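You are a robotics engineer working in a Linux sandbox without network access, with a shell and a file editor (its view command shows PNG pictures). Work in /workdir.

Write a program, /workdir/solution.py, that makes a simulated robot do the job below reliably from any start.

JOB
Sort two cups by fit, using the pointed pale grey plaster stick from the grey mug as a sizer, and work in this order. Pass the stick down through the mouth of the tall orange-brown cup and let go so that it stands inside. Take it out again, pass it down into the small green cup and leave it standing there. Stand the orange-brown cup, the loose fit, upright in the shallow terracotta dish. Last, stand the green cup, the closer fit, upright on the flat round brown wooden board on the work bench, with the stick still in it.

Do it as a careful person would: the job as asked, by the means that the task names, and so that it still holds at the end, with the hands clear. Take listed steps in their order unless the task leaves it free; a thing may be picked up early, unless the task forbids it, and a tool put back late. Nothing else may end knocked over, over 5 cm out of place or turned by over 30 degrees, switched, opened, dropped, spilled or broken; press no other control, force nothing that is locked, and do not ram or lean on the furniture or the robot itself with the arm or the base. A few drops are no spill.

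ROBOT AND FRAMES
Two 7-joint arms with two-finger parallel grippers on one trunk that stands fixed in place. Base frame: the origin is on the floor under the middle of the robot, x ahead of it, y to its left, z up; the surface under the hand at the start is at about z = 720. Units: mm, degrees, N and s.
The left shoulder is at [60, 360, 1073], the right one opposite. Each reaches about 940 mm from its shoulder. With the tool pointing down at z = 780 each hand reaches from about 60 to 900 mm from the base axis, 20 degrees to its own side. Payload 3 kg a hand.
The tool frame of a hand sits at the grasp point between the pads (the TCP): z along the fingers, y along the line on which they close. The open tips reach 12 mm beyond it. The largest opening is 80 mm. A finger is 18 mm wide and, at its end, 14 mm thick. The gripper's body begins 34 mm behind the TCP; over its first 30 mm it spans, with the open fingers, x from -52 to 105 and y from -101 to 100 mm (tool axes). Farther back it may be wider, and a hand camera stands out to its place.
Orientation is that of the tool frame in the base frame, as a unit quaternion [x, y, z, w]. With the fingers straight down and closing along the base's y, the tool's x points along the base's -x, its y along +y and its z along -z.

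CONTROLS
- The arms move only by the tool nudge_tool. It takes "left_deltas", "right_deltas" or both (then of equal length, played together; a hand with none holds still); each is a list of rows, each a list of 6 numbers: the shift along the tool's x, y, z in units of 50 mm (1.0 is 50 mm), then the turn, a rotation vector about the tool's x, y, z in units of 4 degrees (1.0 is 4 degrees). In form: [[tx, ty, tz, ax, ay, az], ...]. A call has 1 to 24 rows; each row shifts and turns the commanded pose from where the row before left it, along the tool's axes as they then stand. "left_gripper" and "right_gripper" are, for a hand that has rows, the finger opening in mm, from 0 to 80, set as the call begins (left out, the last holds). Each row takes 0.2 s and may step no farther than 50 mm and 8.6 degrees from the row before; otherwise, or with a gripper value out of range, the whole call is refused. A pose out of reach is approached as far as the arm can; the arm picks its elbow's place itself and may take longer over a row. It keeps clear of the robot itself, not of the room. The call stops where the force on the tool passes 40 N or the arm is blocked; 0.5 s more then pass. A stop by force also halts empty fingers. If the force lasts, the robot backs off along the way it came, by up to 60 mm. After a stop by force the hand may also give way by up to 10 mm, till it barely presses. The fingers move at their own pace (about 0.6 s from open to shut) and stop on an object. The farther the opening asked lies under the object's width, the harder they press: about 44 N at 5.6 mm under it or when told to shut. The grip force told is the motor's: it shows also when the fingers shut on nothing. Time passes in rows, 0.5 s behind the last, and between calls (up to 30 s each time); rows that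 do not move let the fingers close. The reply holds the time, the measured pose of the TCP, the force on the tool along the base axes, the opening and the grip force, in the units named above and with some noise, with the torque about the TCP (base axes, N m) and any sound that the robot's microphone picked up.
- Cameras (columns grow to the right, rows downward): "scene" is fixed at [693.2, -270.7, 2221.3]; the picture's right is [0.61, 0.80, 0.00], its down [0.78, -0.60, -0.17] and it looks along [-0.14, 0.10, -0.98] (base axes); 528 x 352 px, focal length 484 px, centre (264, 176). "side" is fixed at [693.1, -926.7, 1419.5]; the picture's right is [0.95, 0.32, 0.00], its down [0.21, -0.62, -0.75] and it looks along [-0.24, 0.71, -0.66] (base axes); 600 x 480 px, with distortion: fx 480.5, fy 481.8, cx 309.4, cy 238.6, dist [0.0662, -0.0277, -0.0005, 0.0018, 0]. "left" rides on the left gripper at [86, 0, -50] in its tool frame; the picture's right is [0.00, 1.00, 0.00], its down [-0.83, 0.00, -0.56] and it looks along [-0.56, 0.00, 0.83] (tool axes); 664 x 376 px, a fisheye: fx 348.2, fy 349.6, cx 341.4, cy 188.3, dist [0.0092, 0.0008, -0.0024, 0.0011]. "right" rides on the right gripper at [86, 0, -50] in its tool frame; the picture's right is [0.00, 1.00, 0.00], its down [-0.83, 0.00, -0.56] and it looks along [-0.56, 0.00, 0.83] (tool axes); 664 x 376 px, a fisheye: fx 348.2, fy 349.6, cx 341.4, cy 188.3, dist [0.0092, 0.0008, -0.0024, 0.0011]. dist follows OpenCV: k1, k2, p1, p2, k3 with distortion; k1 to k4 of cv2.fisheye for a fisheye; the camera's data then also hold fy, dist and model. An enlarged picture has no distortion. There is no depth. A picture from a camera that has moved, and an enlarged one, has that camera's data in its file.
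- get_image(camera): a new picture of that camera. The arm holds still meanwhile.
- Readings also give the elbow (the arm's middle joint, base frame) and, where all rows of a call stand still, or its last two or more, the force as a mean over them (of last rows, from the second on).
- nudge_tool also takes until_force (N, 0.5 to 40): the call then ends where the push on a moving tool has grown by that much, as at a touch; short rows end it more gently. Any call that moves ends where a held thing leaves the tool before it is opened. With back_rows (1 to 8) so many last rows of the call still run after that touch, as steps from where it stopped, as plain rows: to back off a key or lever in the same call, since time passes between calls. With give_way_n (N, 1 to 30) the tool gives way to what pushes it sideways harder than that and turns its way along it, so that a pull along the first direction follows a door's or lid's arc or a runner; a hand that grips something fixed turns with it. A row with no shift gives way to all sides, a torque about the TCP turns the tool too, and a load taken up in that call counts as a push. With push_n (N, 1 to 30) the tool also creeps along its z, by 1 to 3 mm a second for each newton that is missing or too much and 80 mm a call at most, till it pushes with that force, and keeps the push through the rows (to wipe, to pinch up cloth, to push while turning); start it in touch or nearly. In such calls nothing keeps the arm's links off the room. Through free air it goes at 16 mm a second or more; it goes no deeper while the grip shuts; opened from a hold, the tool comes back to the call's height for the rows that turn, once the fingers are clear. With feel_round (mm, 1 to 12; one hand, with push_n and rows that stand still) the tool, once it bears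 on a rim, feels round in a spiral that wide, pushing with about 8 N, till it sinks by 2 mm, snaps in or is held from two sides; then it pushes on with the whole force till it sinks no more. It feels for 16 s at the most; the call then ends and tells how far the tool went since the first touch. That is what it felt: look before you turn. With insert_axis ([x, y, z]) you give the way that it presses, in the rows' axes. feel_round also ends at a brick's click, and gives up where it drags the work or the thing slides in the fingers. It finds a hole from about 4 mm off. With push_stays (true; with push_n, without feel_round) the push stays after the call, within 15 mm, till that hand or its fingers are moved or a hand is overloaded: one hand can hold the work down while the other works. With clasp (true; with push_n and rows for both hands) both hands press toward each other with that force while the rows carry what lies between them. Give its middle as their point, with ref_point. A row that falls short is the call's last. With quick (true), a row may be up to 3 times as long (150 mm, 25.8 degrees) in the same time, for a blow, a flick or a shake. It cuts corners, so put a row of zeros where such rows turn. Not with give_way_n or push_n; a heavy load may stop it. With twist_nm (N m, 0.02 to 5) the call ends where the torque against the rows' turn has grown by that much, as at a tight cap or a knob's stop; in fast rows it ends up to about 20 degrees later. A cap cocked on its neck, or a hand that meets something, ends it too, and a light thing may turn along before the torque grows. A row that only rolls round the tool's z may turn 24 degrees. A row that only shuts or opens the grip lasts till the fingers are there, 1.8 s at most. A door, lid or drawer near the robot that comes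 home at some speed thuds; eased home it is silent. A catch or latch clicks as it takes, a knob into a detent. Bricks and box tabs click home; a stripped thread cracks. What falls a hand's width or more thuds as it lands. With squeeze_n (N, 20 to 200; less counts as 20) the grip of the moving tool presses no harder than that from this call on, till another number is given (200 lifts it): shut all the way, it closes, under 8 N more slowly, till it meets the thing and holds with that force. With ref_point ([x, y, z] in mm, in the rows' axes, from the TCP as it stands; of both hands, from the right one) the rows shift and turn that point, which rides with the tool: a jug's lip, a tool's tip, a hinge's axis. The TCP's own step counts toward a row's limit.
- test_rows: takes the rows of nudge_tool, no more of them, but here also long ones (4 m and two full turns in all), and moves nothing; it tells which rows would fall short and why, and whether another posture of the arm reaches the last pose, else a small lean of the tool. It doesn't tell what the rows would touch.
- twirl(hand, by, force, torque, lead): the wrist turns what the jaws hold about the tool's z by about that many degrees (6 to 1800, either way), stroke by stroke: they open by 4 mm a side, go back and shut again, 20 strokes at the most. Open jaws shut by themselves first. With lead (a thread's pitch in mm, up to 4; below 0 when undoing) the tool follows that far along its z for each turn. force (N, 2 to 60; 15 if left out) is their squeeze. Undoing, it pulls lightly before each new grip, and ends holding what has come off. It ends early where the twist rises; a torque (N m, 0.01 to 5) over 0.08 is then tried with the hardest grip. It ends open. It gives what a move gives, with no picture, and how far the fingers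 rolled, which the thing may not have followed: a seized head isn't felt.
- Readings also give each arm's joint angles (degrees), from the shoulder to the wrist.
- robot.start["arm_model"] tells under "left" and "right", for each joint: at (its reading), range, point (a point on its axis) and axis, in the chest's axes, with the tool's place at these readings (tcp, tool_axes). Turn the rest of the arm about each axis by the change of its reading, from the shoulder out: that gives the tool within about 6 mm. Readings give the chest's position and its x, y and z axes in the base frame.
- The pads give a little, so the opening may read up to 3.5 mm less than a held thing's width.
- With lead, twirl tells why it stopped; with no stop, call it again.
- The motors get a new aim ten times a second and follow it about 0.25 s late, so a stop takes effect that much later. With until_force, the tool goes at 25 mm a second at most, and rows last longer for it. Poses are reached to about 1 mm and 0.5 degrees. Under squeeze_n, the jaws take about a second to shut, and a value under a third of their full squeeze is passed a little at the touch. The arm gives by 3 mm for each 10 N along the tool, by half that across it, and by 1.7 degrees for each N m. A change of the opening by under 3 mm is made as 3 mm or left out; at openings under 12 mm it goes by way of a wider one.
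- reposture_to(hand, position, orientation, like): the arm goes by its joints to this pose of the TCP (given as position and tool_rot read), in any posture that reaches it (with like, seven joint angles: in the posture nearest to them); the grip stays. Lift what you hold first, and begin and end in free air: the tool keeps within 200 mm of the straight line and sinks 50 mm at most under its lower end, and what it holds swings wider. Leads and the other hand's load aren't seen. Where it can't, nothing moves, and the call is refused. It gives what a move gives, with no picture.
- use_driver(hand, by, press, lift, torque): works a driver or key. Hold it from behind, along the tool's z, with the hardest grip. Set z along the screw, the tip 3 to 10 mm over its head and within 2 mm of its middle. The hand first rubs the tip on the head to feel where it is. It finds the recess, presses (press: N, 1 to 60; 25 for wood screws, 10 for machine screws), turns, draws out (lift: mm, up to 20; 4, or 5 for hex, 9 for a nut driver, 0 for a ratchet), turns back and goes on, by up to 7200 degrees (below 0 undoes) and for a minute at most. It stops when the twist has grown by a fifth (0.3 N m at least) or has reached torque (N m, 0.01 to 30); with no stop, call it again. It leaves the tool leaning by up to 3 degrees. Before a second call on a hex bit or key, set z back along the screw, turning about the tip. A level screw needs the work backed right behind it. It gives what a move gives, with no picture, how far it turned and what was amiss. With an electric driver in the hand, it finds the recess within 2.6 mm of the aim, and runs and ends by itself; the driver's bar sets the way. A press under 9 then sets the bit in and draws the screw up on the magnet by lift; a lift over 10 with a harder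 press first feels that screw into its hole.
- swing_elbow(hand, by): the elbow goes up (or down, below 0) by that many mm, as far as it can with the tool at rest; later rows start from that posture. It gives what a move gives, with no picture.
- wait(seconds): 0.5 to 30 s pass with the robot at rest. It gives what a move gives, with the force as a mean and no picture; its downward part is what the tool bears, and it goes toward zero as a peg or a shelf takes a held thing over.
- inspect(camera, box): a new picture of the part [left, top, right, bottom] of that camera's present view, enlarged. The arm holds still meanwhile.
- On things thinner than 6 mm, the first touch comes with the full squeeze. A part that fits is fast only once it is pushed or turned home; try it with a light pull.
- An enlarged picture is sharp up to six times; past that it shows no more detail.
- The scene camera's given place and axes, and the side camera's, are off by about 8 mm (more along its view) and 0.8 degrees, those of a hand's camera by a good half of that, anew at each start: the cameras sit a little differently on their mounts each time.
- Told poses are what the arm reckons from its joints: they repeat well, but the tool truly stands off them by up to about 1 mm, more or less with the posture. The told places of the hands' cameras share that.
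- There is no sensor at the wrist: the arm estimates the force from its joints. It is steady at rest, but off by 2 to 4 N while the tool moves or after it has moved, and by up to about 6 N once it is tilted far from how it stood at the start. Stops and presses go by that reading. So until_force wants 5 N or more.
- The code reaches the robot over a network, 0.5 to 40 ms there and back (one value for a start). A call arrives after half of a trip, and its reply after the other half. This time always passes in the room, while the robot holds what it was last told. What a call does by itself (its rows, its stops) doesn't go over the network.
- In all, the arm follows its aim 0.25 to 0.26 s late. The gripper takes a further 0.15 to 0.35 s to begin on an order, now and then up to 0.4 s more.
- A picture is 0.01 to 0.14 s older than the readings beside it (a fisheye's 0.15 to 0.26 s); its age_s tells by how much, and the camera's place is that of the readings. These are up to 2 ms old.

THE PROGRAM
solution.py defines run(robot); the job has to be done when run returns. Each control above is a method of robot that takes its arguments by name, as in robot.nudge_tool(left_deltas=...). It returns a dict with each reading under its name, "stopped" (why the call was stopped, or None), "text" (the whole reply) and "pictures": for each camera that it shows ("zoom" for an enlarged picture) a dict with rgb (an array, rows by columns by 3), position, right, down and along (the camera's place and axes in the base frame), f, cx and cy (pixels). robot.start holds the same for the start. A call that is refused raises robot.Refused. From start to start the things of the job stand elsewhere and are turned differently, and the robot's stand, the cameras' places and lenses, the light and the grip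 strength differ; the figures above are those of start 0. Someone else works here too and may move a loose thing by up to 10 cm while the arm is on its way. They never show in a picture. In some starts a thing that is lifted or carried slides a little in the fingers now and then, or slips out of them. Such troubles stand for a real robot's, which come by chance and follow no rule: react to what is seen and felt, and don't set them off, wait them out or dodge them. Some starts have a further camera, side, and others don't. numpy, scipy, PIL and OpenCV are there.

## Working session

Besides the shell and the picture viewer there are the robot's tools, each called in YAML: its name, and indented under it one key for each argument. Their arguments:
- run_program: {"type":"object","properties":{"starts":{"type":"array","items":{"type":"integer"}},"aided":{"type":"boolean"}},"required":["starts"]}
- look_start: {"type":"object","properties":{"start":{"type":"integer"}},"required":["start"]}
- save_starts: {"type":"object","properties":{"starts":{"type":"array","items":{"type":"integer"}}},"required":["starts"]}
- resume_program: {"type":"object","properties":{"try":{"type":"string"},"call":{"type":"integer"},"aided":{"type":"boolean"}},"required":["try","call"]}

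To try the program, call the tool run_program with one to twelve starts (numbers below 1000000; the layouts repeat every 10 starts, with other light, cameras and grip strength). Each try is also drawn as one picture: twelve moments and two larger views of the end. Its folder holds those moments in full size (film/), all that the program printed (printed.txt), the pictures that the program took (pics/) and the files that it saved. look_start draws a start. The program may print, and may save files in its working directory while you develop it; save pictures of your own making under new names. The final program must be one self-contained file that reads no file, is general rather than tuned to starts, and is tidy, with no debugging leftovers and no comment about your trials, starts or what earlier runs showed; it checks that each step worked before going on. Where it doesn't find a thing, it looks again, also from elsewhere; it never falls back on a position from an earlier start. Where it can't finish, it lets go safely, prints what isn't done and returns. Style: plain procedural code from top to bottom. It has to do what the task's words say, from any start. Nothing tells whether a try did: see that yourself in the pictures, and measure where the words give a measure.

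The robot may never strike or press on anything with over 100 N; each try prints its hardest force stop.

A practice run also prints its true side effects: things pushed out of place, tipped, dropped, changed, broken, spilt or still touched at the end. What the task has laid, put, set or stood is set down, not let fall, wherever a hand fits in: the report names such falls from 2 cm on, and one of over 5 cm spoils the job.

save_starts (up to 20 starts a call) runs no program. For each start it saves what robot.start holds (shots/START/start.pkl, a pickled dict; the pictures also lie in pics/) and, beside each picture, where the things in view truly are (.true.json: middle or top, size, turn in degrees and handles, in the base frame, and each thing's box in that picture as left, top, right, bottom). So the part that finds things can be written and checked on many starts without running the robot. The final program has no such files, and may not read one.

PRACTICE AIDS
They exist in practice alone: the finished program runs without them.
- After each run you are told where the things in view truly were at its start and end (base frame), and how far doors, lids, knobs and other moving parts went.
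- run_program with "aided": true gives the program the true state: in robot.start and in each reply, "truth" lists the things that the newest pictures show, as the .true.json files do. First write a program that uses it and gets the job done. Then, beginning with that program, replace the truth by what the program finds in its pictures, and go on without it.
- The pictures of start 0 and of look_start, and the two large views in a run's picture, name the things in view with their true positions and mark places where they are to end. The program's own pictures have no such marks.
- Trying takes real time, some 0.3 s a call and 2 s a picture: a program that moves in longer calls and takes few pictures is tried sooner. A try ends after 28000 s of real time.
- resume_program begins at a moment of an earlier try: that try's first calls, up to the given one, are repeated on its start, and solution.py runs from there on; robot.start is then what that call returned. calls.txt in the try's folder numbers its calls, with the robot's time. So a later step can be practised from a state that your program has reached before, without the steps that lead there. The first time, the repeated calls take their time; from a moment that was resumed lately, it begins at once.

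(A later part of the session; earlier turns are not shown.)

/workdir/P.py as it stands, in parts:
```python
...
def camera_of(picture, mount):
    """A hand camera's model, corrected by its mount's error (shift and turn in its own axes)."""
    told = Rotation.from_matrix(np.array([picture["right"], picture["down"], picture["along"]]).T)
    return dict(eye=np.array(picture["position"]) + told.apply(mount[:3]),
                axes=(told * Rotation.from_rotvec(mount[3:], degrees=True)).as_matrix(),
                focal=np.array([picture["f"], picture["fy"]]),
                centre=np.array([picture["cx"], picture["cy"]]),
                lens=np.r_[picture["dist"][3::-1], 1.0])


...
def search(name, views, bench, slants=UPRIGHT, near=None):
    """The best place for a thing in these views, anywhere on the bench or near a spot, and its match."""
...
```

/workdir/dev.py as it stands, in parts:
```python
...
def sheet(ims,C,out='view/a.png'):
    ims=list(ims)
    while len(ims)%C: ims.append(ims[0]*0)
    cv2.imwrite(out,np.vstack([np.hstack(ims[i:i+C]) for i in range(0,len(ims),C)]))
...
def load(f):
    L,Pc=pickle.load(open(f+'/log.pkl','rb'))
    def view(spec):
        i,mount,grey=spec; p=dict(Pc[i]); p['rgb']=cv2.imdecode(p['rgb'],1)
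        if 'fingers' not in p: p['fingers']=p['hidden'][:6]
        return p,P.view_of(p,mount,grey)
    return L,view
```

run_program:
  starts: [110,111,112,113,114,115,116,117,118,119]
  aided: false

```text
start 110: the program ran to its end; ended at 298 s after 220 calls; force stops 0; side effects: none; picture: runs/038_start110/film.png
truly, at the start (base frame, mm): plaster stopper middle [530.0, -100.0, 782.0], turned -90.0 degrees; brown bisque cup middle [483.0, -214.0, 769.0], turned -173.0 degrees; green cup middle [431.0, -9.0, 751.0], turned -175.0 degrees; terracotta dish middle [563.0, -469.0, 740.0], turned 7.0 degrees; round bat middle [573.0, 216.0, 724.0], turned 97.0 degrees; water pail middle [778.0, 308.0, 907.0], turned -90.0 degrees; grey mug middle [549.0, -100.0, 749.0], turned 0.0 degrees; small porcelain lump middle [850.0, 51.0, 750.0]; throwing sponge middle [730.0, -90.0, 732.0]
truly, at the end (base frame, mm): plaster stopper middle [569.0, 209.0, 792.0], turned -89.0 degrees; brown bisque cup middle [564.0, -469.0, 776.0], turned -174.0 degrees; green cup middle [572.0, 215.0, 760.0], turned -177.0 degrees; terracotta dish middle [563.0, -469.0, 740.0], turned 7.0 degrees; round bat middle [573.0, 216.0, 724.0], turned 97.0 degrees
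truly, parts that move: wheel speed knob turns from 0 (shut) to 200 (open) degrees: 0 at the start, 0 to 0 on the way, 0 at the end; wheel direction switch turns from 14 (shut) to -14 (open) degrees: 14 at the start, 14 to 14 on the way, 14 at the end; wheel power switch turns from 14 (shut) to -14 (open) degrees: 14 at the start, 14 to 14 on the way, 14 at the end; banding wheel head turns from 0 (shut) to 360 (open) degrees: -0 at the start, -0 to -0 on the way, -0 at the end; mister trigger turns from 0 (shut) to 20 (open) degrees: -0 at the start, -0 to -0 on the way, -0 at the end
Done: the brown cup stands in the dish, the green cup with the stick on the board.

start 111: the program ran to its end; ended at 345 s after 252 calls; force stops 0; side effects: none; picture: runs/038_start111/film.png
truly, at the start (base frame, mm): plaster stopper middle [580.0, -50.0, 782.0], turned -90.0 degrees; brown bisque cup middle [513.0, -188.0, 769.0], turned -178.0 degrees; green cup middle [596.0, 62.0, 751.0], turned -171.0 degrees; terracotta dish middle [557.0, -526.0, 740.0], turned -126.0 degrees; round bat middle [657.0, 201.0, 724.0], turned -89.0 degrees; water pail middle [829.0, 358.0, 907.0], turned -90.0 degrees; grey mug middle [599.0, -50.0, 749.0], turned 0.0 degrees; rubber kidney rib middle [779.0, -282.0, 723.0], turned -110.0 degrees; wooden modeling stick middle [745.0, -440.0, 724.0], turned -85.0 degrees
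truly, at the end (base frame, mm): plaster stopper middle [663.0, 202.0, 792.0], turned -90.0 degrees; brown bisque cup middle [557.0, -526.0, 776.0], turned -178.0 degrees; green cup middle [656.0, 201.0, 760.0], turned -170.0 degrees; terracotta dish middle [557.0, -526.0, 740.0], turned -126.0 degrees; round bat middle [657.0, 201.0, 724.0], turned -89.0 degrees
truly, parts that move: wheel speed knob turns from 0 (shut) to 200 (open) degrees: 0 at the start, 0 to 0 on the way, 0 at the end; wheel direction switch turns from 14 (shut) to -14 (open) degrees: 14 at the start, 14 to 14 on the way, 14 at the end; wheel power switch turns from 14 (shut) to -14 (open) degrees: 14 at the start, 14 to 14 on the way, 14 at the end; banding wheel head turns from 0 (shut) to 360 (open) degrees: -0 at the start, -0 to -0 on the way, -0 at the end; mister trigger turns from 0 (shut) to 20 (open) degrees: -0 at the start, -0 to -0 on the way, -0 at the end
Done: the brown cup stands in the dish, the green cup with the stick on the board.

start 112: the program ran to its end; ended at 312 s after 220 calls; force stops 0; side effects: none; picture: runs/038_start112/film.png
truly, at the start (base frame, mm): plaster stopper middle [630.0, -100.0, 782.0], turned -90.0 degrees; brown bisque cup middle [572.0, -296.0, 769.0], turned -82.0 degrees; green cup middle [642.0, -17.0, 751.0], turned 141.0 degrees; terracotta dish middle [632.0, -578.0, 740.0], turned 8.0 degrees; round bat middle [607.0, 241.0, 724.0], turned -33.0 degrees; grey mug middle [649.0, -100.0, 749.0], turned 0.0 degrees; wooden modeling stick middle [795.0, -490.0, 724.0], turned -85.0 degrees; rubber kidney rib middle [829.0, -332.0, 723.0], turned -110.0 degrees
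truly, at the end (base frame, mm): plaster stopper middle [613.0, 242.0, 792.0], turned -56.0 degrees; brown bisque cup middle [631.0, -577.0, 776.0], turned -80.0 degrees; green cup middle [606.0, 240.0, 760.0], turned 168.0 degrees; terracotta dish middle [632.0, -578.0, 740.0], turned 8.0 degrees; round bat middle [607.0, 241.0, 724.0], turned -33.0 degrees
truly, parts that move: wheel speed knob turns from 0 (shut) to 200 (open) degrees: 0 at the start, 0 to 0 on the way, 0 at the end; wheel direction switch turns from 14 (shut) to -14 (open) degrees: 14 at the start, 14 to 14 on the way, 14 at the end; wheel power switch turns from 14 (shut) to -14 (open) degrees: 14 at the start, 14 to 14 on the way, 14 at the end; banding wheel head turns from 0 (shut) to 360 (open) degrees: -0 at the start, -0 to -0 on the way, -0 at the end; mister trigger turns from 0 (shut) to 20 (open) degrees: -0 at the start, -0 to -0 on the way, -0 at the end
Done: the brown cup stands in the dish, the green cup with the stick on the board.

start 113: the program ran to its end; ended at 311 s after 221 calls; force stops 0; side effects: none; picture: runs/038_start113/film.png
truly, at the start (base frame, mm): plaster stopper middle [580.0, -50.0, 782.0], turned -90.0 degrees; brown bisque cup middle [592.0, -197.0, 769.0], turned -83.0 degrees; green cup middle [480.0, 46.0, 751.0], turned 80.0 degrees; terracotta dish middle [562.0, -465.0, 740.0], turned 155.0 degrees; round bat middle [635.0, 306.0, 724.0], turned 83.0 degrees; grey mug middle [599.0, -50.0, 749.0], turned 0.0 degrees; rubber kidney rib middle [779.0, -282.0, 723.0], turned -110.0 degrees; wooden modeling stick middle [745.0, -440.0, 724.0], turned -85.0 degrees; wooden rib middle [773.0, -149.0, 723.0], turned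 -78.0 degrees; water pail middle [829.0, 358.0, 907.0], turned -90.0 degrees
truly, at the end (base frame, mm): plaster stopper middle [632.0, 298.0, 792.0], turned -101.0 degrees; brown bisque cup middle [561.0, -466.0, 776.0], turned -82.0 degrees; green cup middle [633.0, 305.0, 760.0], turned 78.0 degrees; terracotta dish middle [562.0, -465.0, 740.0], turned 155.0 degrees; round bat middle [635.0, 306.0, 724.0], turned 83.0 degrees
truly, parts that move: wheel speed knob turns from 0 (shut) to 200 (open) degrees: 0 at the start, 0 to 0 on the way, 0 at the end; wheel direction switch turns from 14 (shut) to -14 (open) degrees: 14 at the start, 14 to 14 on the way, 14 at the end; wheel power switch turns from 14 (shut) to -14 (open) degrees: 14 at the start, 14 to 14 on the way, 14 at the end; banding wheel head turns from 0 (shut) to 360 (open) degrees: -0 at the start, -0 to -0 on the way, -0 at the end; mister trigger turns from 0 (shut) to 20 (open) degrees: -0 at the start, -0 to -0 on the way, -0 at the end
Done: the brown cup stands in the dish, the green cup with the stick on the board.

start 114: the program ran to its end; ended at 311 s after 225 calls; force stops 0; side effects: none; picture: runs/038_start114/film.png
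truly, at the start (base frame, mm): plaster stopper middle [630.0, -50.0, 782.0], turned -90.0 degrees; brown bisque cup middle [576.0, -262.0, 769.0], turned 127.0 degrees; green cup middle [666.0, 32.0, 751.0], turned -10.0 degrees; terracotta dish middle [635.0, -521.0, 740.0], turned -33.0 degrees; round bat middle [648.0, 338.0, 724.0], turned 48.0 degrees; wooden modeling stick middle [795.0, -440.0, 724.0], turned -85.0 degrees; grey mug middle [649.0, -50.0, 749.0], turned 0.0 degrees
truly, at the end (base frame, mm): plaster stopper middle [649.0, 331.0, 792.0], turned -64.0 degrees; brown bisque cup middle [635.0, -523.0, 776.0], turned 133.0 degrees; green cup middle [647.0, 338.0, 760.0], turned 6.0 degrees; terracotta dish middle [635.0, -521.0, 740.0], turned -33.0 degrees; round bat middle [648.0, 338.0, 724.0], turned 48.0 degrees
truly, parts that move: wheel speed knob turns from 0 (shut) to 200 (open) degrees: 0 at the start, 0 to 0 on the way, 0 at the end; wheel direction switch turns from 14 (shut) to -14 (open) degrees: 14 at the start, 14 to 14 on the way, 14 at the end; wheel power switch turns from 14 (shut) to -14 (open) degrees: 14 at the start, 14 to 14 on the way, 14 at the end; banding wheel head turns from 0 (shut) to 360 (open) degrees: -0 at the start, -0 to -0 on the way, -0 at the end; mister trigger turns from 0 (shut) to 20 (open) degrees: -0 at the start, -0 to -0 on the way, -0 at the end
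Done: the brown cup stands in the dish, the green cup with the stick on the board.

start 115: the program ran to its end; ended at 315 s after 220 calls; force stops 0; side effects: none; picture: runs/038_start115/film.png
truly, at the start (base frame, mm): plaster stopper middle [580.0, -50.0, 782.0], turned -90.0 degrees; brown bisque cup middle [561.0, -291.0, 769.0], turned 41.0 degrees; green cup middle [500.0, -26.0, 751.0], turned -94.0 degrees; terracotta dish middle [579.0, -472.0, 740.0], turned 97.0 degrees; round bat middle [679.0, 167.0, 724.0], turned 120.0 degrees; grey mug middle [599.0, -50.0, 749.0], turned 0.0 degrees; wooden modeling stick middle [745.0, -440.0, 724.0], turned -85.0 degrees; throwing sponge middle [780.0, -40.0, 732.0]; rubber kidney rib middle [779.0, -282.0, 723.0], turned -110.0 degrees
truly, at the end (base frame, mm): plaster stopper middle [686.0, 170.0, 792.0], turned -101.0 degrees; brown bisque cup middle [578.0, -474.0, 776.0], turned 42.0 degrees; green cup middle [679.0, 167.0, 760.0], turned -100.0 degrees; terracotta dish middle [579.0, -472.0, 740.0], turned 97.0 degrees; round bat middle [679.0, 167.0, 724.0], turned 120.0 degrees
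truly, parts that move: wheel speed knob turns from 0 (shut) to 200 (open) degrees: 0 at the start, 0 to 0 on the way, 0 at the end; wheel direction switch turns from 14 (shut) to -14 (open) degrees: 14 at the start, 14 to 14 on the way, 14 at the end; wheel power switch turns from 14 (shut) to -14 (open) degrees: 14 at the start, 14 to 14 on the way, 14 at the end; banding wheel head turns from 0 (shut) to 360 (open) degrees: -0 at the start, -0 to -0 on the way, -0 at the end; mister trigger turns from 0 (shut) to 20 (open) degrees: -0 at the start, -0 to -0 on the way, -0 at the end
Done: the brown cup stands in the dish, the green cup with the stick on the board.

start 116: the program ran to its end; ended at 302 s after 220 calls; force stops 0; side effects: none; picture: runs/038_start116/film.png
truly, at the start (base frame, mm): plaster stopper middle [580.0, -50.0, 782.0], turned -90.0 degrees; brown bisque cup middle [624.0, -203.0, 769.0], turned -77.0 degrees; green cup middle [699.0, -4.0, 751.0], turned 140.0 degrees; terracotta dish middle [601.0, -487.0, 740.0], turned -3.0 degrees; round bat middle [612.0, 304.0, 724.0], turned -30.0 degrees; grey mug middle [599.0, -50.0, 749.0], turned 0.0 degrees; rubber kidney rib middle [779.0, -282.0, 723.0], turned -110.0 degrees; wooden modeling stick middle [745.0, -440.0, 724.0], turned -85.0 degrees; wooden rib middle [773.0, -149.0, 723.0], turned -78.0 degrees
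truly, at the end (base frame, mm): plaster stopper middle [611.0, 310.0, 792.0], turned -77.0 degrees; brown bisque cup middle [599.0, -489.0, 776.0], turned -73.0 degrees; green cup middle [610.0, 303.0, 760.0], turned 141.0 degrees; terracotta dish middle [601.0, -487.0, 740.0], turned -3.0 degrees; round bat middle [612.0, 304.0, 724.0], turned -30.0 degrees
truly, parts that move: wheel speed knob turns from 0 (shut) to 200 (open) degrees: 0 at the start, 0 to 0 on the way, 0 at the end; wheel direction switch turns from 14 (shut) to -14 (open) degrees: 14 at the start, 14 to 14 on the way, 14 at the end; wheel power switch turns from 14 (shut) to -14 (open) degrees: 14 at the start, 14 to 14 on the way, 14 at the end; banding wheel head turns from 0 (shut) to 360 (open) degrees: -0 at the start, -0 to -0 on the way, -0 at the end; mister trigger turns from 0 (shut) to 20 (open) degrees: -0 at the start, -0 to -0 on the way, -0 at the end
Done: the brown cup stands in the dish, the green cup with the stick on the board.

start 117: the program ran to its end; ended at 336 s after 252 calls; force stops 0; side effects: none; picture: runs/038_start117/film.png
truly, at the start (base frame, mm): plaster stopper middle [580.0, 0.0, 782.0], turned -90.0 degrees; brown bisque cup middle [505.0, -209.0, 769.0], turned -31.0 degrees; green cup middle [612.0, 132.0, 751.0], turned -48.0 degrees; terracotta dish middle [554.0, -420.0, 740.0], turned -42.0 degrees; round bat middle [624.0, 337.0, 724.0], turned 74.0 degrees; water pail middle [829.0, 408.0, 907.0], turned -90.0 degrees; grey mug middle [599.0, 0.0, 749.0], turned 0.0 degrees; wooden modeling stick middle [745.0, -390.0, 724.0], turned -85.0 degrees; rubber kidney rib middle [779.0, -232.0, 723.0], turned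 -110.0 degrees; throwing sponge middle [780.0, 10.0, 732.0]; small porcelain lump middle [900.0, 151.0, 750.0]
truly, at the end (base frame, mm): plaster stopper middle [625.0, 342.0, 792.0], turned -103.0 degrees; brown bisque cup middle [554.0, -421.0, 776.0], turned -24.0 degrees; green cup middle [624.0, 335.0, 760.0], turned -68.0 degrees; terracotta dish middle [554.0, -420.0, 740.0], turned -42.0 degrees; round bat middle [624.0, 337.0, 724.0], turned 74.0 degrees
truly, parts that move: wheel speed knob turns from 0 (shut) to 200 (open) degrees: 0 at the start, 0 to 0 on the way, 0 at the end; wheel direction switch turns from 14 (shut) to -14 (open) degrees: 14 at the start, 14 to 14 on the way, 14 at the end; wheel power switch turns from 14 (shut) to -14 (open) degrees: 14 at the start, 14 to 14 on the way, 14 at the end; banding wheel head turns from 0 (shut) to 360 (open) degrees: -0 at the start, -0 to -0 on the way, -0 at the end; mister trigger turns from 0 (shut) to 20 (open) degrees: -0 at the start, -0 to -0 on the way, -0 at the end
Done: the brown cup stands in the dish, the green cup with the stick on the board.

start 118: the program ran to its end; ended at 309 s after 228 calls; force stops 0; side effects: none; picture: runs/038_start118/film.png
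truly, at the start (base frame, mm): plaster stopper middle [580.0, -50.0, 782.0], turned -90.0 degrees; brown bisque cup middle [640.0, -188.0, 769.0], turned 57.0 degrees; green cup middle [688.0, 85.0, 751.0], turned 108.0 degrees; terracotta dish middle [572.0, -425.0, 740.0], turned 8.0 degrees; round bat middle [576.0, 473.0, 724.0], turned -1.0 degrees; water pail middle [829.0, 358.0, 907.0], turned -90.0 degrees; rubber kidney rib middle [779.0, -282.0, 723.0], turned -110.0 degrees; grey mug middle [599.0, -50.0, 749.0], turned 0.0 degrees; wooden rib middle [773.0, -149.0, 723.0], turned -78.0 degrees; wooden modeling stick middle [745.0, -440.0, 724.0], turned -85.0 degrees; throwing sponge middle [780.0, -40.0, 732.0]; banding wheel head middle [880.0, -470.0, 796.0], turned to -0.0 degrees (shut 0.0, open 360.0)
truly, at the end (base frame, mm): plaster stopper middle [569.0, 471.0, 792.0], turned -69.0 degrees; brown bisque cup middle [571.0, -426.0, 776.0], turned 54.0 degrees; green cup middle [576.0, 472.0, 760.0], turned 124.0 degrees; terracotta dish middle [572.0, -425.0, 740.0], turned 8.0 degrees; round bat middle [576.0, 473.0, 724.0], turned -1.0 degrees
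truly, parts that move: banding wheel head turns from 0 (shut) to 360 (open) degrees: -0 at the start, -0 to -0 on the way, -0 at the end; wheel speed knob turns from 0 (shut) to 200 (open) degrees: 0 at the start, 0 to 0 on the way, 0 at the end; wheel direction switch turns from 14 (shut) to -14 (open) degrees: 14 at the start, 14 to 14 on the way, 14 at the end; wheel power switch turns from 14 (shut) to -14 (open) degrees: 14 at the start, 14 to 14 on the way, 14 at the end; mister trigger turns from 0 (shut) to 20 (open) degrees: -0 at the start, -0 to -0 on the way, -0 at the end
Done: the brown cup stands in the dish, the green cup with the stick on the board.

start 119: the program ran to its end; ended at 305 s after 225 calls; force stops 0; side effects: none; picture: runs/038_start119/film.png
truly, at the start (base frame, mm): plaster stopper middle [630.0, -50.0, 782.0], turned -90.0 degrees; brown bisque cup middle [568.0, -162.0, 769.0], turned 133.0 degrees; green cup middle [558.0, 42.0, 751.0], turned 61.0 degrees; terracotta dish middle [604.0, -347.0, 740.0], turned -167.0 degrees; round bat middle [708.0, 380.0, 724.0], turned -75.0 degrees; grey mug middle [649.0, -50.0, 749.0], turned 0.0 degrees; water pail middle [879.0, 358.0, 907.0], turned -90.0 degrees
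truly, at the end (base frame, mm): plaster stopper middle [710.0, 384.0, 792.0], turned -86.0 degrees; brown bisque cup middle [604.0, -349.0, 776.0], turned 122.0 degrees; green cup middle [706.0, 379.0, 760.0], turned 55.0 degrees; terracotta dish middle [604.0, -347.0, 740.0], turned -167.0 degrees; round bat middle [708.0, 380.0, 724.0], turned -75.0 degrees
truly, parts that move: wheel speed knob turns from 0 (shut) to 200 (open) degrees: 0 at the start, 0 to 0 on the way, 0 at the end; wheel direction switch turns from 14 (shut) to -14 (open) degrees: 14 at the start, 14 to 14 on the way, 14 at the end; wheel power switch turns from 14 (shut) to -14 (open) degrees: 14 at the start, 14 to 14 on the way, 14 at the end; banding wheel head turns from 0 (shut) to 360 (open) degrees: -0 at the start, -0 to -0 on the way, -0 at the end
Done: the brown cup stands in the dish, the green cup with the stick on the board.
```

```bash
cd /workdir && cat > chk.py <<'E'
import sys,glob,cv2,json,re,numpy as np,dev
ims=[];ends=[]
for d in sorted(glob.glob('runs/'+sys.argv[1]+'_*')):
    # the pictures that look straight down (into the brown cup)
    pk=[f for f in sorted(glob.glob(d+'/pics/*.json')) if re.search('left|right',f) and json.load(open(f)).get('along',[0,0,0])[2]<-0.95 and json.load(open(f))['position'][2]<1020 and int(f.split('/')[-1][:3])>65]
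    im=cv2.imread(pk[0][:-4]+'png')[60:260,240:440]; im=cv2.resize(im,(260,260))
    cv2.putText(im,d[-3:]+f' {len(pk)}',(4,16),0,0.55,(0,255,255),1); ims.append(im)
    e=cv2.imread(sorted(glob.glob(d+'/film/*.png'))[-1]); ends.append(cv2.resize(e,(260,174)))
rows=[np.vstack([a,b]) for a,b in zip(ims,ends)]
dev.sheet(rows,5)
E
python chk.py 038; cat runs/038_start111/printed.txt; sed -n 60,76p runs/038_start111/calls.txt | tr '\n' ';'
```

```text
Done: the brown cup stands in the dish, the green cup with the stick on the board.
60 89.3 s nudge_tool;61 90.0 s nudge_tool;62 92.1 s nudge_tool;63 93.7 s nudge_tool;64 94.0 s test_rows;65 95.3 s nudge_tool;66 96.8 s nudge_tool;67 97.8 s wait;68 99.1 s nudge_tool;69 100.3 s nudge_tool;70 101.0 s nudge_tool;71 101.9 s nudge_tool;72 103.4 s nudge_tool;73 104.5 s wait;74 104.5 s get_image;75 107.4 s nudge_tool;76 108.4 s wait;
```

View /workdir/view/a.png

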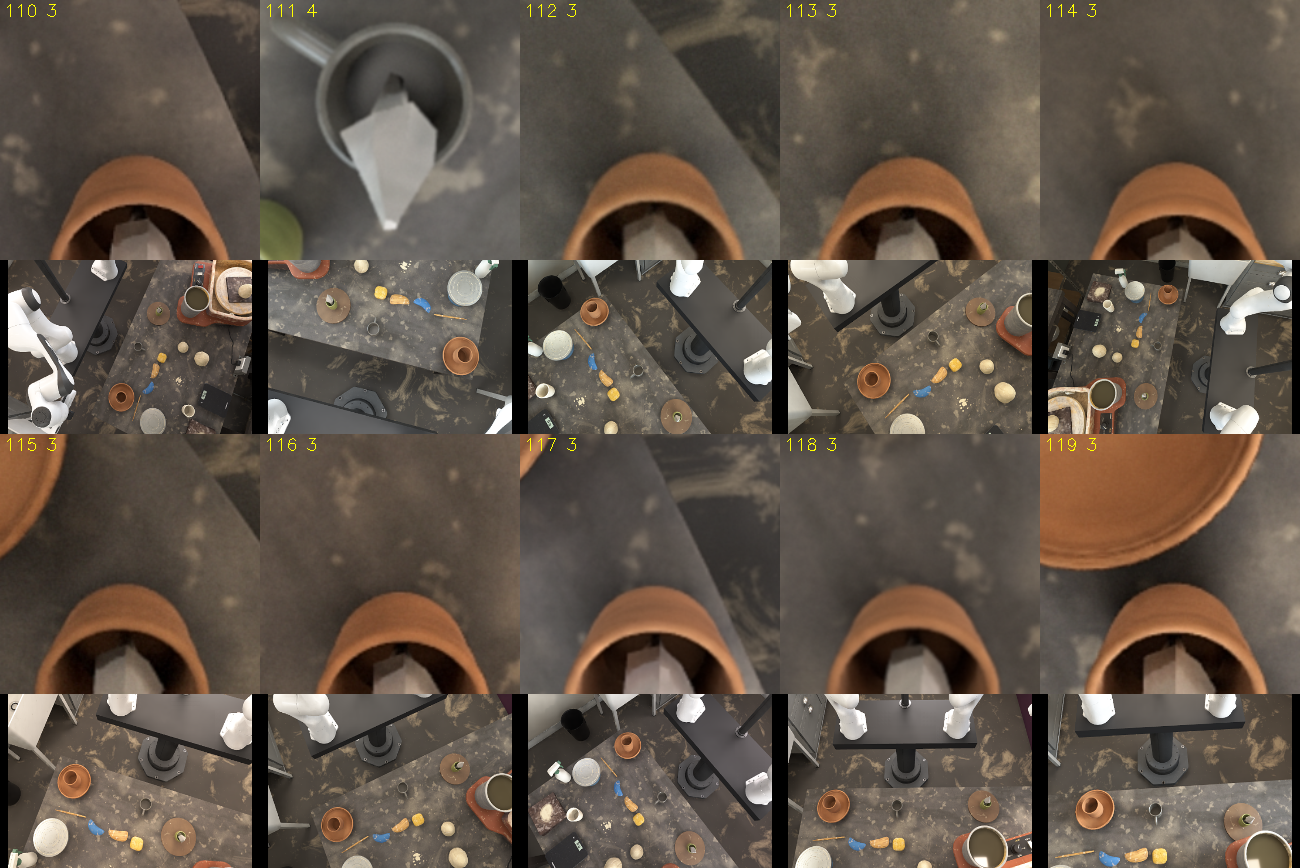

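```bash
cd /workdir && python - <<'E'
import glob,cv2,re,dev
ims=[]
for n in ('111','117'):
    fs=[f for f in sorted(glob.glob(f'runs/038_start{n}/pics/*.png')) if re.search('left|right',f) and int(f.split('/')[-1][:3])>=58]
    print(n,[f.split('/')[-1][:-4] for f in fs])
    for f in fs[:16]:
        im=cv2.resize(cv2.imread(f)[40:376,174:510],(160,160)); cv2.putText(im,n+' '+f.split('/')[-1][:3],(3,12),0,0.4,(0,255,255),1); ims.append(im)
dev.sheet(ims,8)
E
for n in 110 117; do grep -n get_image runs/038_start$n/calls.txt | cut -d' ' -f1 | cut -d: -f2 | tr '\n' ' '; echo; done
```

```text
111 ['059_right', '063_right', '072_right', '091_right', '094_right', '098_right', '101_right', '110_right', '121_right', '139_right', '142_right', '145_right', '154_right', '165_right', '180_right', '183_right', '187_right', '190_right', '198_right', '209_right', '223_right', '226_right', '232_left', '235_left', '242_left', '253_left', '267_left', '271_left', '273_left', '276_left', '282_right', '285_right']
117 ['059_right', '063_right', '071_right', '084_right', '102_right', '105_right', '109_right', '118_right', '130_right', '145_right', '148_right', '152_right', '155_right', '163_right', '181_right', '184_right', '187_right', '191_right', '198_right', '209_right', '223_right', '227_right', '232_left', '236_left', '243_left', '254_left', '268_left', '271_left', '273_left', '277_left', '282_right', '285_right']
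5 8 12 17 22 27 30 34 39 44 48 51 58 68 83 86 89 97 107 120 123 126 129 136 146 159 162 167 170 177 187 200 203 205 208 213 216 
5 8 12 17 22 27 30 34 39 44 48 51 58 68 83 86 89 97 107 120 123 126 129 136 152 155 158 161 168 178 191 194 199 202 209 219 232 235 237 240 245 248 
```

View /workdir/view/a.png

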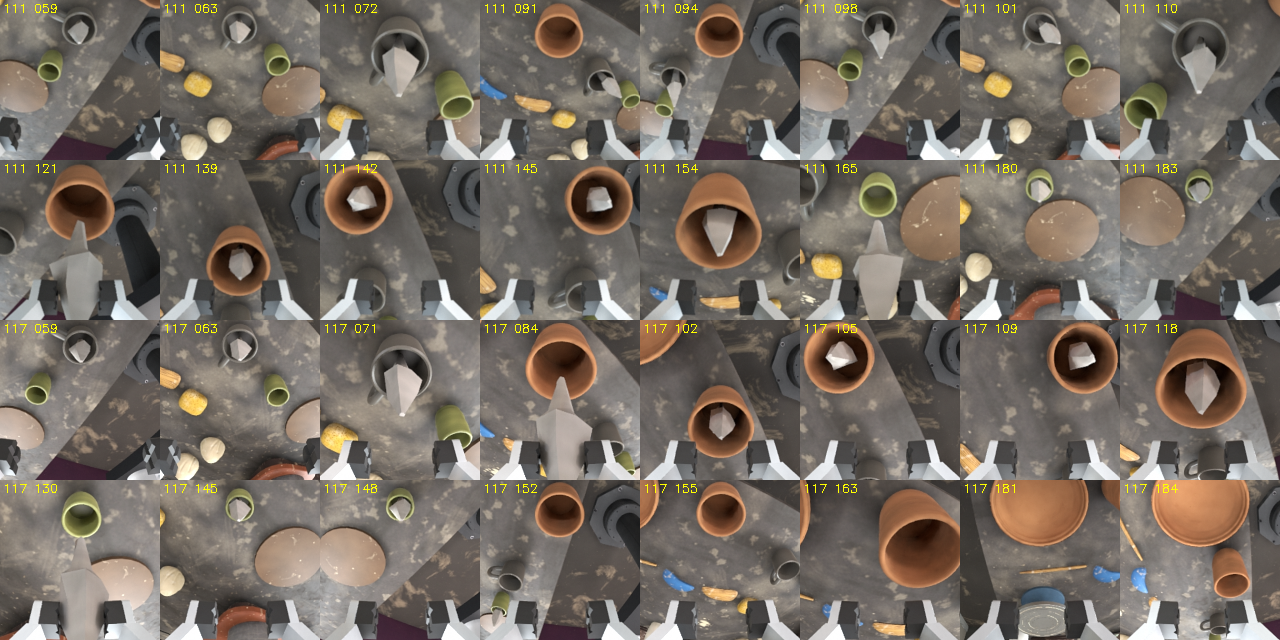

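run_program:
  starts: [120,121,122,123,124,125,126,127,128,129]
  aided: false

```text
start 120: the program ran to its end; ended at 296 s after 220 calls; force stops 0; side effects: none; picture: runs/039_start120/film.png
truly, at the start (base frame, mm): plaster stopper middle [530.0, -100.0, 782.0], turned -90.0 degrees; brown bisque cup middle [483.0, -214.0, 769.0], turned -173.0 degrees; green cup middle [431.0, -9.0, 751.0], turned -175.0 degrees; terracotta dish middle [563.0, -469.0, 740.0], turned 7.0 degrees; round bat middle [573.0, 216.0, 724.0], turned 97.0 degrees; grey mug middle [549.0, -100.0, 749.0], turned 0.0 degrees
truly, at the end (base frame, mm): plaster stopper middle [573.0, 214.0, 792.0], turned -86.0 degrees; brown bisque cup middle [563.0, -468.0, 776.0], turned -175.0 degrees; green cup middle [573.0, 216.0, 760.0], turned -176.0 degrees; terracotta dish middle [563.0, -469.0, 740.0], turned 7.0 degrees; round bat middle [573.0, 216.0, 724.0], turned 97.0 degrees
truly, parts that move: wheel speed knob turns from 0 (shut) to 200 (open) degrees: 0 at the start, 0 to 0 on the way, 0 at the end; wheel direction switch turns from 14 (shut) to -14 (open) degrees: 14 at the start, 14 to 14 on the way, 14 at the end; wheel power switch turns from 14 (shut) to -14 (open) degrees: 14 at the start, 14 to 14 on the way, 14 at the end; banding wheel head turns from 0 (shut) to 360 (open) degrees: -0 at the start, -0 to -0 on the way, -0 at the end; mister trigger turns from 0 (shut) to 20 (open) degrees: -0 at the start, -0 to -0 on the way, -0 at the end
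Done: the brown cup stands in the dish, the green cup with the stick on the board.

start 121: the program ran to its end; ended at 301 s after 220 calls; force stops 0; side effects: none; picture: runs/039_start121/film.png
truly, at the start (base frame, mm): plaster stopper middle [580.0, -50.0, 782.0], turned -90.0 degrees; brown bisque cup middle [513.0, -188.0, 769.0], turned -178.0 degrees; green cup middle [596.0, 62.0, 751.0], turned -171.0 degrees; terracotta dish middle [557.0, -526.0, 740.0], turned -126.0 degrees; round bat middle [657.0, 201.0, 724.0], turned -89.0 degrees; grey mug middle [599.0, -50.0, 749.0], turned 0.0 degrees; water pail middle [829.0, 358.0, 907.0], turned -90.0 degrees; throwing sponge middle [780.0, -40.0, 732.0]
truly, at the end (base frame, mm): plaster stopper middle [655.0, 195.0, 792.0], turned -88.0 degrees; brown bisque cup middle [555.0, -523.0, 776.0], turned -178.0 degrees; green cup middle [657.0, 201.0, 760.0], turned -167.0 degrees; terracotta dish middle [557.0, -526.0, 740.0], turned -126.0 degrees; round bat middle [657.0, 201.0, 724.0], turned -89.0 degrees
truly, parts that move: wheel speed knob turns from 0 (shut) to 200 (open) degrees: 0 at the start, 0 to 0 on the way, 0 at the end; wheel direction switch turns from 14 (shut) to -14 (open) degrees: 14 at the start, 14 to 14 on the way, 14 at the end; wheel power switch turns from 14 (shut) to -14 (open) degrees: 14 at the start, 14 to 14 on the way, 14 at the end; banding wheel head turns from 0 (shut) to 360 (open) degrees: -0 at the start, -0 to -0 on the way, -0 at the end; mister trigger turns from 0 (shut) to 20 (open) degrees: -0 at the start, -0 to -0 on the way, -0 at the end
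Done: the brown cup stands in the dish, the green cup with the stick on the board.

start 122: the program ran to its end; ended at 306 s after 220 calls; force stops 0; side effects: none; picture: runs/039_start122/film.png
truly, at the start (base frame, mm): plaster stopper middle [630.0, -100.0, 782.0], turned -90.0 degrees; brown bisque cup middle [572.0, -296.0, 769.0], turned -82.0 degrees; green cup middle [642.0, -17.0, 751.0], turned 141.0 degrees; terracotta dish middle [632.0, -578.0, 740.0], turned 8.0 degrees; round bat middle [607.0, 241.0, 724.0], turned -33.0 degrees; water pail middle [878.0, 308.0, 907.0], turned -90.0 degrees; grey mug middle [649.0, -100.0, 749.0], turned 0.0 degrees
truly, at the end (base frame, mm): plaster stopper middle [600.0, 238.0, 792.0], turned -57.0 degrees; brown bisque cup middle [633.0, -579.0, 776.0], turned -81.0 degrees; green cup middle [606.0, 240.0, 760.0], turned 168.0 degrees; terracotta dish middle [632.0, -578.0, 740.0], turned 8.0 degrees; round bat middle [607.0, 241.0, 724.0], turned -33.0 degrees
truly, parts that move: wheel speed knob turns from 0 (shut) to 200 (open) degrees: 0 at the start, 0 to 0 on the way, 0 at the end; wheel direction switch turns from 14 (shut) to -14 (open) degrees: 14 at the start, 14 to 14 on the way, 14 at the end; wheel power switch turns from 14 (shut) to -14 (open) degrees: 14 at the start, 14 to 14 on the way, 14 at the end; banding wheel head turns from 0 (shut) to 360 (open) degrees: -0 at the start, -0 to -0 on the way, -0 at the end; mister trigger turns from 0 (shut) to 20 (open) degrees: -0 at the start, -0 to -0 on the way, -0 at the end
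Done: the brown cup stands in the dish, the green cup with the stick on the board.

start 123: the program ran to its end; ended at 313 s after 225 calls; force stops 0; side effects: none; picture: runs/039_start123/film.png
truly, at the start (base frame, mm): plaster stopper middle [580.0, -50.0, 782.0], turned -90.0 degrees; brown bisque cup middle [592.0, -197.0, 769.0], turned -83.0 degrees; green cup middle [480.0, 46.0, 751.0], turned 80.0 degrees; terracotta dish middle [562.0, -465.0, 740.0], turned 155.0 degrees; round bat middle [635.0, 306.0, 724.0], turned 83.0 degrees; water pail middle [828.0, 358.0, 907.0], turned -90.0 degrees; grey mug middle [599.0, -50.0, 749.0], turned 0.0 degrees; small porcelain lump middle [900.0, 101.0, 750.0]
truly, at the end (base frame, mm): plaster stopper middle [627.0, 304.0, 792.0], turned -100.0 degrees; brown bisque cup middle [562.0, -467.0, 776.0], turned -78.0 degrees; green cup middle [633.0, 306.0, 760.0], turned 71.0 degrees; terracotta dish middle [562.0, -465.0, 740.0], turned 155.0 degrees; round bat middle [635.0, 306.0, 724.0], turned 83.0 degrees
truly, parts that move: wheel speed knob turns from 0 (shut) to 200 (open) degrees: 0 at the start, 0 to 0 on the way, 0 at the end; wheel direction switch turns from 14 (shut) to -14 (open) degrees: 14 at the start, 14 to 14 on the way, 14 at the end; wheel power switch turns from 14 (shut) to -14 (open) degrees: 14 at the start, 14 to 14 on the way, 14 at the end; banding wheel head turns from 0 (shut) to 360 (open) degrees: -0 at the start, -0 to -0 on the way, -0 at the end; mister trigger turns from 0 (shut) to 20 (open) degrees: -0 at the start, -0 to -0 on the way, -0 at the end
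Done: the brown cup stands in the dish, the green cup with the stick on the board.

start 124: the program ran to its end; ended at 313 s after 220 calls; force stops 0; side effects: none; picture: runs/039_start124/film.png
truly, at the start (base frame, mm): plaster stopper middle [630.0, -50.0, 782.0], turned -90.0 degrees; brown bisque cup middle [576.0, -262.0, 769.0], turned 127.0 degrees; green cup middle [666.0, 32.0, 751.0], turned -10.0 degrees; terracotta dish middle [635.0, -521.0, 740.0], turned -33.0 degrees; round bat middle [648.0, 338.0, 724.0], turned 48.0 degrees; grey mug middle [649.0, -50.0, 749.0], turned 0.0 degrees; water pail middle [879.0, 358.0, 907.0], turned -90.0 degrees; throwing sponge middle [830.0, -40.0, 732.0]; wooden modeling stick middle [795.0, -440.0, 724.0], turned -85.0 degrees; small porcelain lump middle [950.0, 101.0, 750.0]
truly, at the end (base frame, mm): plaster stopper middle [652.0, 333.0, 792.0], turned -70.0 degrees; brown bisque cup middle [634.0, -522.0, 776.0], turned 131.0 degrees; green cup middle [648.0, 339.0, 760.0], turned 6.0 degrees; terracotta dish middle [635.0, -521.0, 740.0], turned -33.0 degrees; round bat middle [648.0, 338.0, 724.0], turned 48.0 degrees
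truly, parts that move: wheel speed knob turns from 0 (shut) to 200 (open) degrees: 0 at the start, 0 to 0 on the way, 0 at the end; wheel direction switch turns from 14 (shut) to -14 (open) degrees: 14 at the start, 14 to 14 on the way, 14 at the end; wheel power switch turns from 14 (shut) to -14 (open) degrees: 14 at the start, 14 to 14 on the way, 14 at the end; banding wheel head turns from 0 (shut) to 360 (open) degrees: -0 at the start, -0 to -0 on the way, -0 at the end; mister trigger turns from 0 (shut) to 20 (open) degrees: -0 at the start, -0 to -0 on the way, -0 at the end
Done: the brown cup stands in the dish, the green cup with the stick on the board.

start 125: the program ran to its end; ended at 302 s after 220 calls; force stops 0; side effects: none; picture: runs/039_start125/film.png
truly, at the start (base frame, mm): plaster stopper middle [580.0, -50.0, 782.0], turned -90.0 degrees; brown bisque cup middle [561.0, -291.0, 769.0], turned 41.0 degrees; green cup middle [500.0, -26.0, 751.0], turned -94.0 degrees; terracotta dish middle [579.0, -472.0, 740.0], turned 97.0 degrees; round bat middle [679.0, 167.0, 724.0], turned 120.0 degrees; grey mug middle [599.0, -50.0, 749.0], turned 0.0 degrees; throwing sponge middle [780.0, -40.0, 732.0]; wooden rib middle [773.0, -149.0, 723.0], turned -78.0 degrees
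truly, at the end (base frame, mm): plaster stopper middle [673.0, 162.0, 792.0], turned -103.0 degrees; brown bisque cup middle [578.0, -474.0, 776.0], turned 42.0 degrees; green cup middle [678.0, 166.0, 760.0], turned -100.0 degrees; terracotta dish middle [579.0, -472.0, 740.0], turned 97.0 degrees; round bat middle [679.0, 167.0, 724.0], turned 120.0 degrees
truly, parts that move: wheel speed knob turns from 0 (shut) to 200 (open) degrees: 0 at the start, 0 to 0 on the way, 0 at the end; wheel direction switch turns from 14 (shut) to -14 (open) degrees: 14 at the start, 14 to 14 on the way, 14 at the end; wheel power switch turns from 14 (shut) to -14 (open) degrees: 14 at the start, 14 to 14 on the way, 14 at the end; banding wheel head turns from 0 (shut) to 360 (open) degrees: -0 at the start, -0 to -0 on the way, -0 at the end; mister trigger turns from 0 (shut) to 20 (open) degrees: -0 at the start, -0 to -0 on the way, -0 at the end
Done: the brown cup stands in the dish, the green cup with the stick on the board.

start 126: the program ran to its end; ended at 313 s after 218 calls; force stops 0; side effects: none; picture: runs/039_start126/film.png
truly, at the start (base frame, mm): plaster stopper middle [580.0, -50.0, 782.0], turned -90.0 degrees; brown bisque cup middle [624.0, -203.0, 769.0], turned -77.0 degrees; green cup middle [699.0, -4.0, 751.0], turned 140.0 degrees; terracotta dish middle [601.0, -487.0, 740.0], turned -3.0 degrees; round bat middle [612.0, 304.0, 724.0], turned -30.0 degrees; water pail middle [829.0, 358.0, 907.0], turned -90.0 degrees; grey mug middle [599.0, -50.0, 749.0], turned 0.0 degrees; rubber kidney rib middle [779.0, -282.0, 723.0], turned -110.0 degrees; wooden modeling stick middle [745.0, -440.0, 724.0], turned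 -85.0 degrees; wooden rib middle [773.0, -149.0, 723.0], turned -78.0 degrees
truly, at the end (base frame, mm): plaster stopper middle [607.0, 309.0, 792.0], turned -79.0 degrees; brown bisque cup middle [599.0, -487.0, 776.0], turned -71.0 degrees; green cup middle [610.0, 302.0, 760.0], turned 142.0 degrees; terracotta dish middle [601.0, -487.0, 740.0], turned -3.0 degrees; round bat middle [612.0, 304.0, 724.0], turned -30.0 degrees
truly, parts that move: wheel speed knob turns from 0 (shut) to 200 (open) degrees: 0 at the start, 0 to 0 on the way, 0 at the end; wheel direction switch turns from 14 (shut) to -14 (open) degrees: 14 at the start, 14 to 14 on the way, 14 at the end; wheel power switch turns from 14 (shut) to -14 (open) degrees: 14 at the start, 14 to 14 on the way, 14 at the end; banding wheel head turns from 0 (shut) to 360 (open) degrees: -0 at the start, -0 to -0 on the way, -0 at the end; mister trigger turns from 0 (shut) to 20 (open) degrees: -0 at the start, -0 to -0 on the way, -0 at the end
Done: the brown cup stands in the dish, the green cup with the stick on the board.

start 127: the program ran to its end; ended at 304 s after 220 calls; force stops 0; side effects: none; picture: runs/039_start127/film.png
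truly, at the start (base frame, mm): plaster stopper middle [580.0, 0.0, 782.0], turned -90.0 degrees; brown bisque cup middle [505.0, -209.0, 769.0], turned -31.0 degrees; green cup middle [612.0, 132.0, 751.0], turned -48.0 degrees; terracotta dish middle [554.0, -420.0, 740.0], turned -42.0 degrees; round bat middle [624.0, 337.0, 724.0], turned 75.0 degrees; grey mug middle [599.0, 0.0, 749.0], turned 0.0 degrees; wooden modeling stick middle [745.0, -390.0, 724.0], turned -85.0 degrees; rubber kidney rib middle [779.0, -232.0, 723.0], turned -110.0 degrees; water pail middle [828.0, 408.0, 907.0], turned -90.0 degrees
truly, at the end (base frame, mm): plaster stopper middle [617.0, 339.0, 792.0], turned -103.0 degrees; brown bisque cup middle [553.0, -420.0, 776.0], turned -25.0 degrees; green cup middle [624.0, 337.0, 760.0], turned -68.0 degrees; terracotta dish middle [554.0, -420.0, 740.0], turned -42.0 degrees; round bat middle [624.0, 337.0, 724.0], turned 75.0 degrees
truly, parts that move: wheel speed knob turns from 0 (shut) to 200 (open) degrees: 0 at the start, 0 to 0 on the way, 0 at the end; wheel direction switch turns from 14 (shut) to -14 (open) degrees: 14 at the start, 14 to 14 on the way, 14 at the end; wheel power switch turns from 14 (shut) to -14 (open) degrees: 14 at the start, 14 to 14 on the way, 14 at the end; banding wheel head turns from 0 (shut) to 360 (open) degrees: -0 at the start, -0 to -0 on the way, -0 at the end; mister trigger turns from 0 (shut) to 20 (open) degrees: -0 at the start, -0 to -0 on the way, -0 at the end
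Done: the brown cup stands in the dish, the green cup with the stick on the board.

start 128: the program ran to its end; ended at 304 s after 228 calls; force stops 0; side effects: none; picture: runs/039_start128/film.png
truly, at the start (base frame, mm): plaster stopper middle [580.0, -50.0, 782.0], turned -90.0 degrees; brown bisque cup middle [640.0, -188.0, 769.0], turned 57.0 degrees; green cup middle [688.0, 85.0, 751.0], turned 108.0 degrees; terracotta dish middle [572.0, -425.0, 740.0], turned 8.0 degrees; round bat middle [576.0, 473.0, 724.0], turned -1.0 degrees; water pail middle [828.0, 358.0, 907.0], turned -90.0 degrees; grey mug middle [599.0, -50.0, 749.0], turned 0.0 degrees; wheel speed knob middle [822.0, 565.0, 836.0], turned to 0.0 degrees (shut 0.0, open 200.0); rubber kidney rib middle [779.0, -282.0, 723.0], turned -110.0 degrees; wooden modeling stick middle [745.0, -440.0, 724.0], turned -85.0 degrees; wooden rib middle [773.0, -149.0, 723.0], turned -78.0 degrees
truly, at the end (base frame, mm): plaster stopper middle [570.0, 477.0, 792.0], turned -80.0 degrees; brown bisque cup middle [572.0, -427.0, 776.0], turned 53.0 degrees; green cup middle [575.0, 473.0, 760.0], turned 124.0 degrees; terracotta dish middle [572.0, -425.0, 740.0], turned 8.0 degrees; round bat middle [576.0, 473.0, 724.0], turned -1.0 degrees
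truly, parts that move: wheel speed knob turns from 0 (shut) to 200 (open) degrees: 0 at the start, 0 to 0 on the way, 0 at the end; wheel direction switch turns from 14 (shut) to -14 (open) degrees: 14 at the start, 14 to 14 on the way, 14 at the end; wheel power switch turns from 14 (shut) to -14 (open) degrees: 14 at the start, 14 to 14 on the way, 14 at the end; banding wheel head turns from 0 (shut) to 360 (open) degrees: -0 at the start, -0 to -0 on the way, -0 at the end; mister trigger turns from 0 (shut) to 20 (open) degrees: -0 at the start, -0 to -0 on the way, -0 at the end
Done: the brown cup stands in the dish, the green cup with the stick on the board.

start 129: the program ran to its end; ended at 299 s after 225 calls; force stops 0; side effects: none; picture: runs/039_start129/film.png
truly, at the start (base frame, mm): plaster stopper middle [630.0, -50.0, 782.0], turned -90.0 degrees; brown bisque cup middle [568.0, -162.0, 769.0], turned 133.0 degrees; green cup middle [558.0, 42.0, 751.0], turned 61.0 degrees; terracotta dish middle [604.0, -347.0, 740.0], turned -167.0 degrees; round bat middle [708.0, 380.0, 724.0], turned -75.0 degrees; water pail middle [879.0, 358.0, 907.0], turned -90.0 degrees; grey mug middle [649.0, -50.0, 749.0], turned 0.0 degrees; wheel speed knob middle [872.0, 564.0, 836.0], turned to 0.0 degrees (shut 0.0, open 200.0); small porcelain lump middle [950.0, 101.0, 750.0]
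truly, at the end (base frame, mm): plaster stopper middle [706.0, 379.0, 792.0], turned -85.0 degrees; brown bisque cup middle [604.0, -348.0, 776.0], turned 130.0 degrees; green cup middle [706.0, 380.0, 760.0], turned 55.0 degrees; terracotta dish middle [604.0, -347.0, 740.0], turned -167.0 degrees; round bat middle [708.0, 380.0, 724.0], turned -75.0 degrees
truly, parts that move: wheel speed knob turns from 0 (shut) to 200 (open) degrees: 0 at the start, 0 to 0 on the way, 0 at the end; wheel direction switch turns from 14 (shut) to -14 (open) degrees: 14 at the start, 14 to 14 on the way, 14 at the end; wheel power switch turns from 14 (shut) to -14 (open) degrees: 14 at the start, 14 to 14 on the way, 14 at the end; banding wheel head turns from 0 (shut) to 360 (open) degrees: -0 at the start, -0 to -0 on the way, -0 at the end
Done: the brown cup stands in the dish, the green cup with the stick on the board.
```

```bash
cd /workdir && sed -i 's/\[60:260,240:440\]/[130:350,230:450]/' chk.py && python chk.py 039; for d in runs/03[89]_*; do echo -n "${d: -3}:$(grep -c get_image $d/calls.txt) "; done; echo; md5sum solution.py sol_038.py runs/039_start129/solution.py
```

```text
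110:37 111:42 112:37 113:37 114:38 115:37 116:37 117:42 118:37 119:38 120:37 121:37 122:37 123:38 124:37 125:37 126:37 127:37 128:37 129:38 
e6cffde5a0bd95538e364516c34d0a03  solution.py
e6cffde5a0bd95538e364516c34d0a03  sol_038.py
e6cffde5a0bd95538e364516c34d0a03  runs/039_start129/solution.py
```

View /workdir/view/a.png

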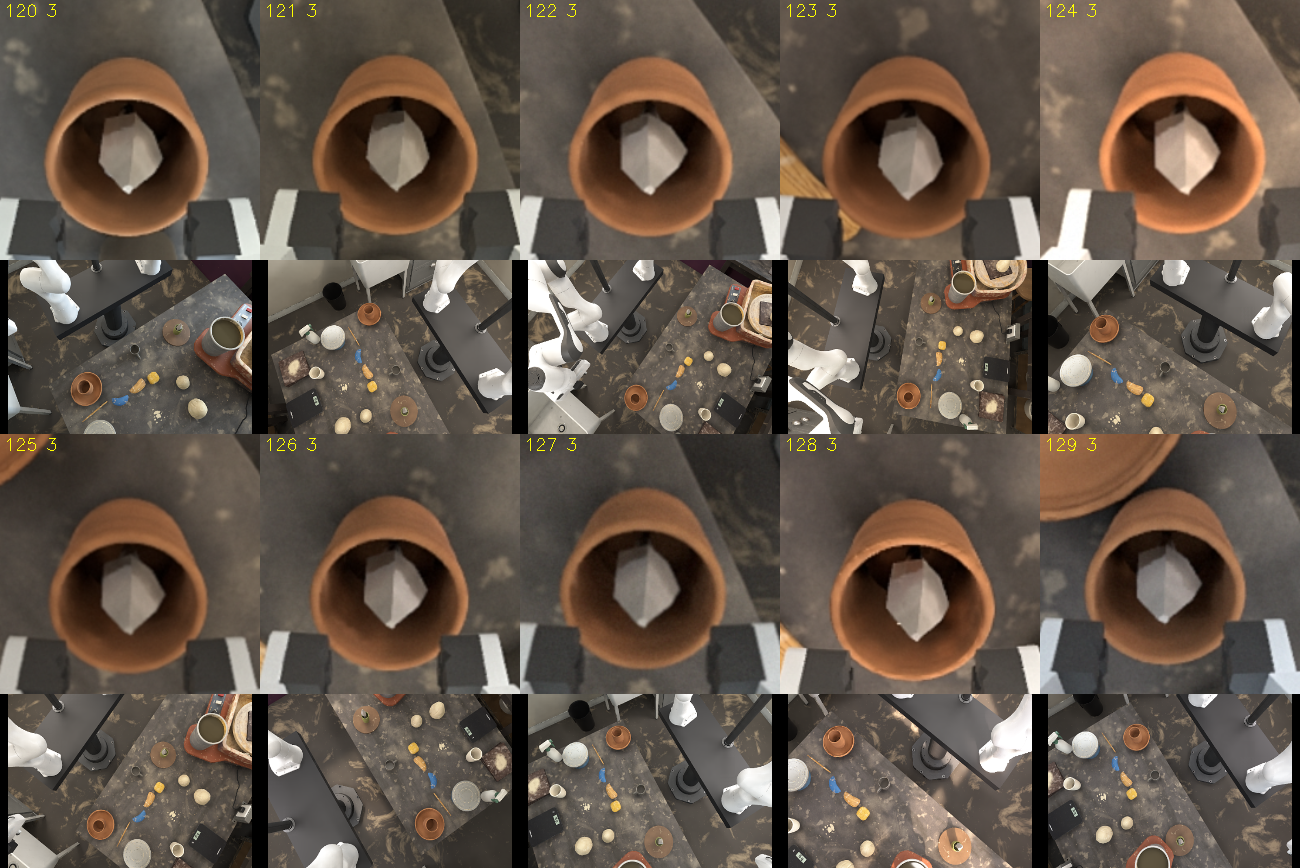

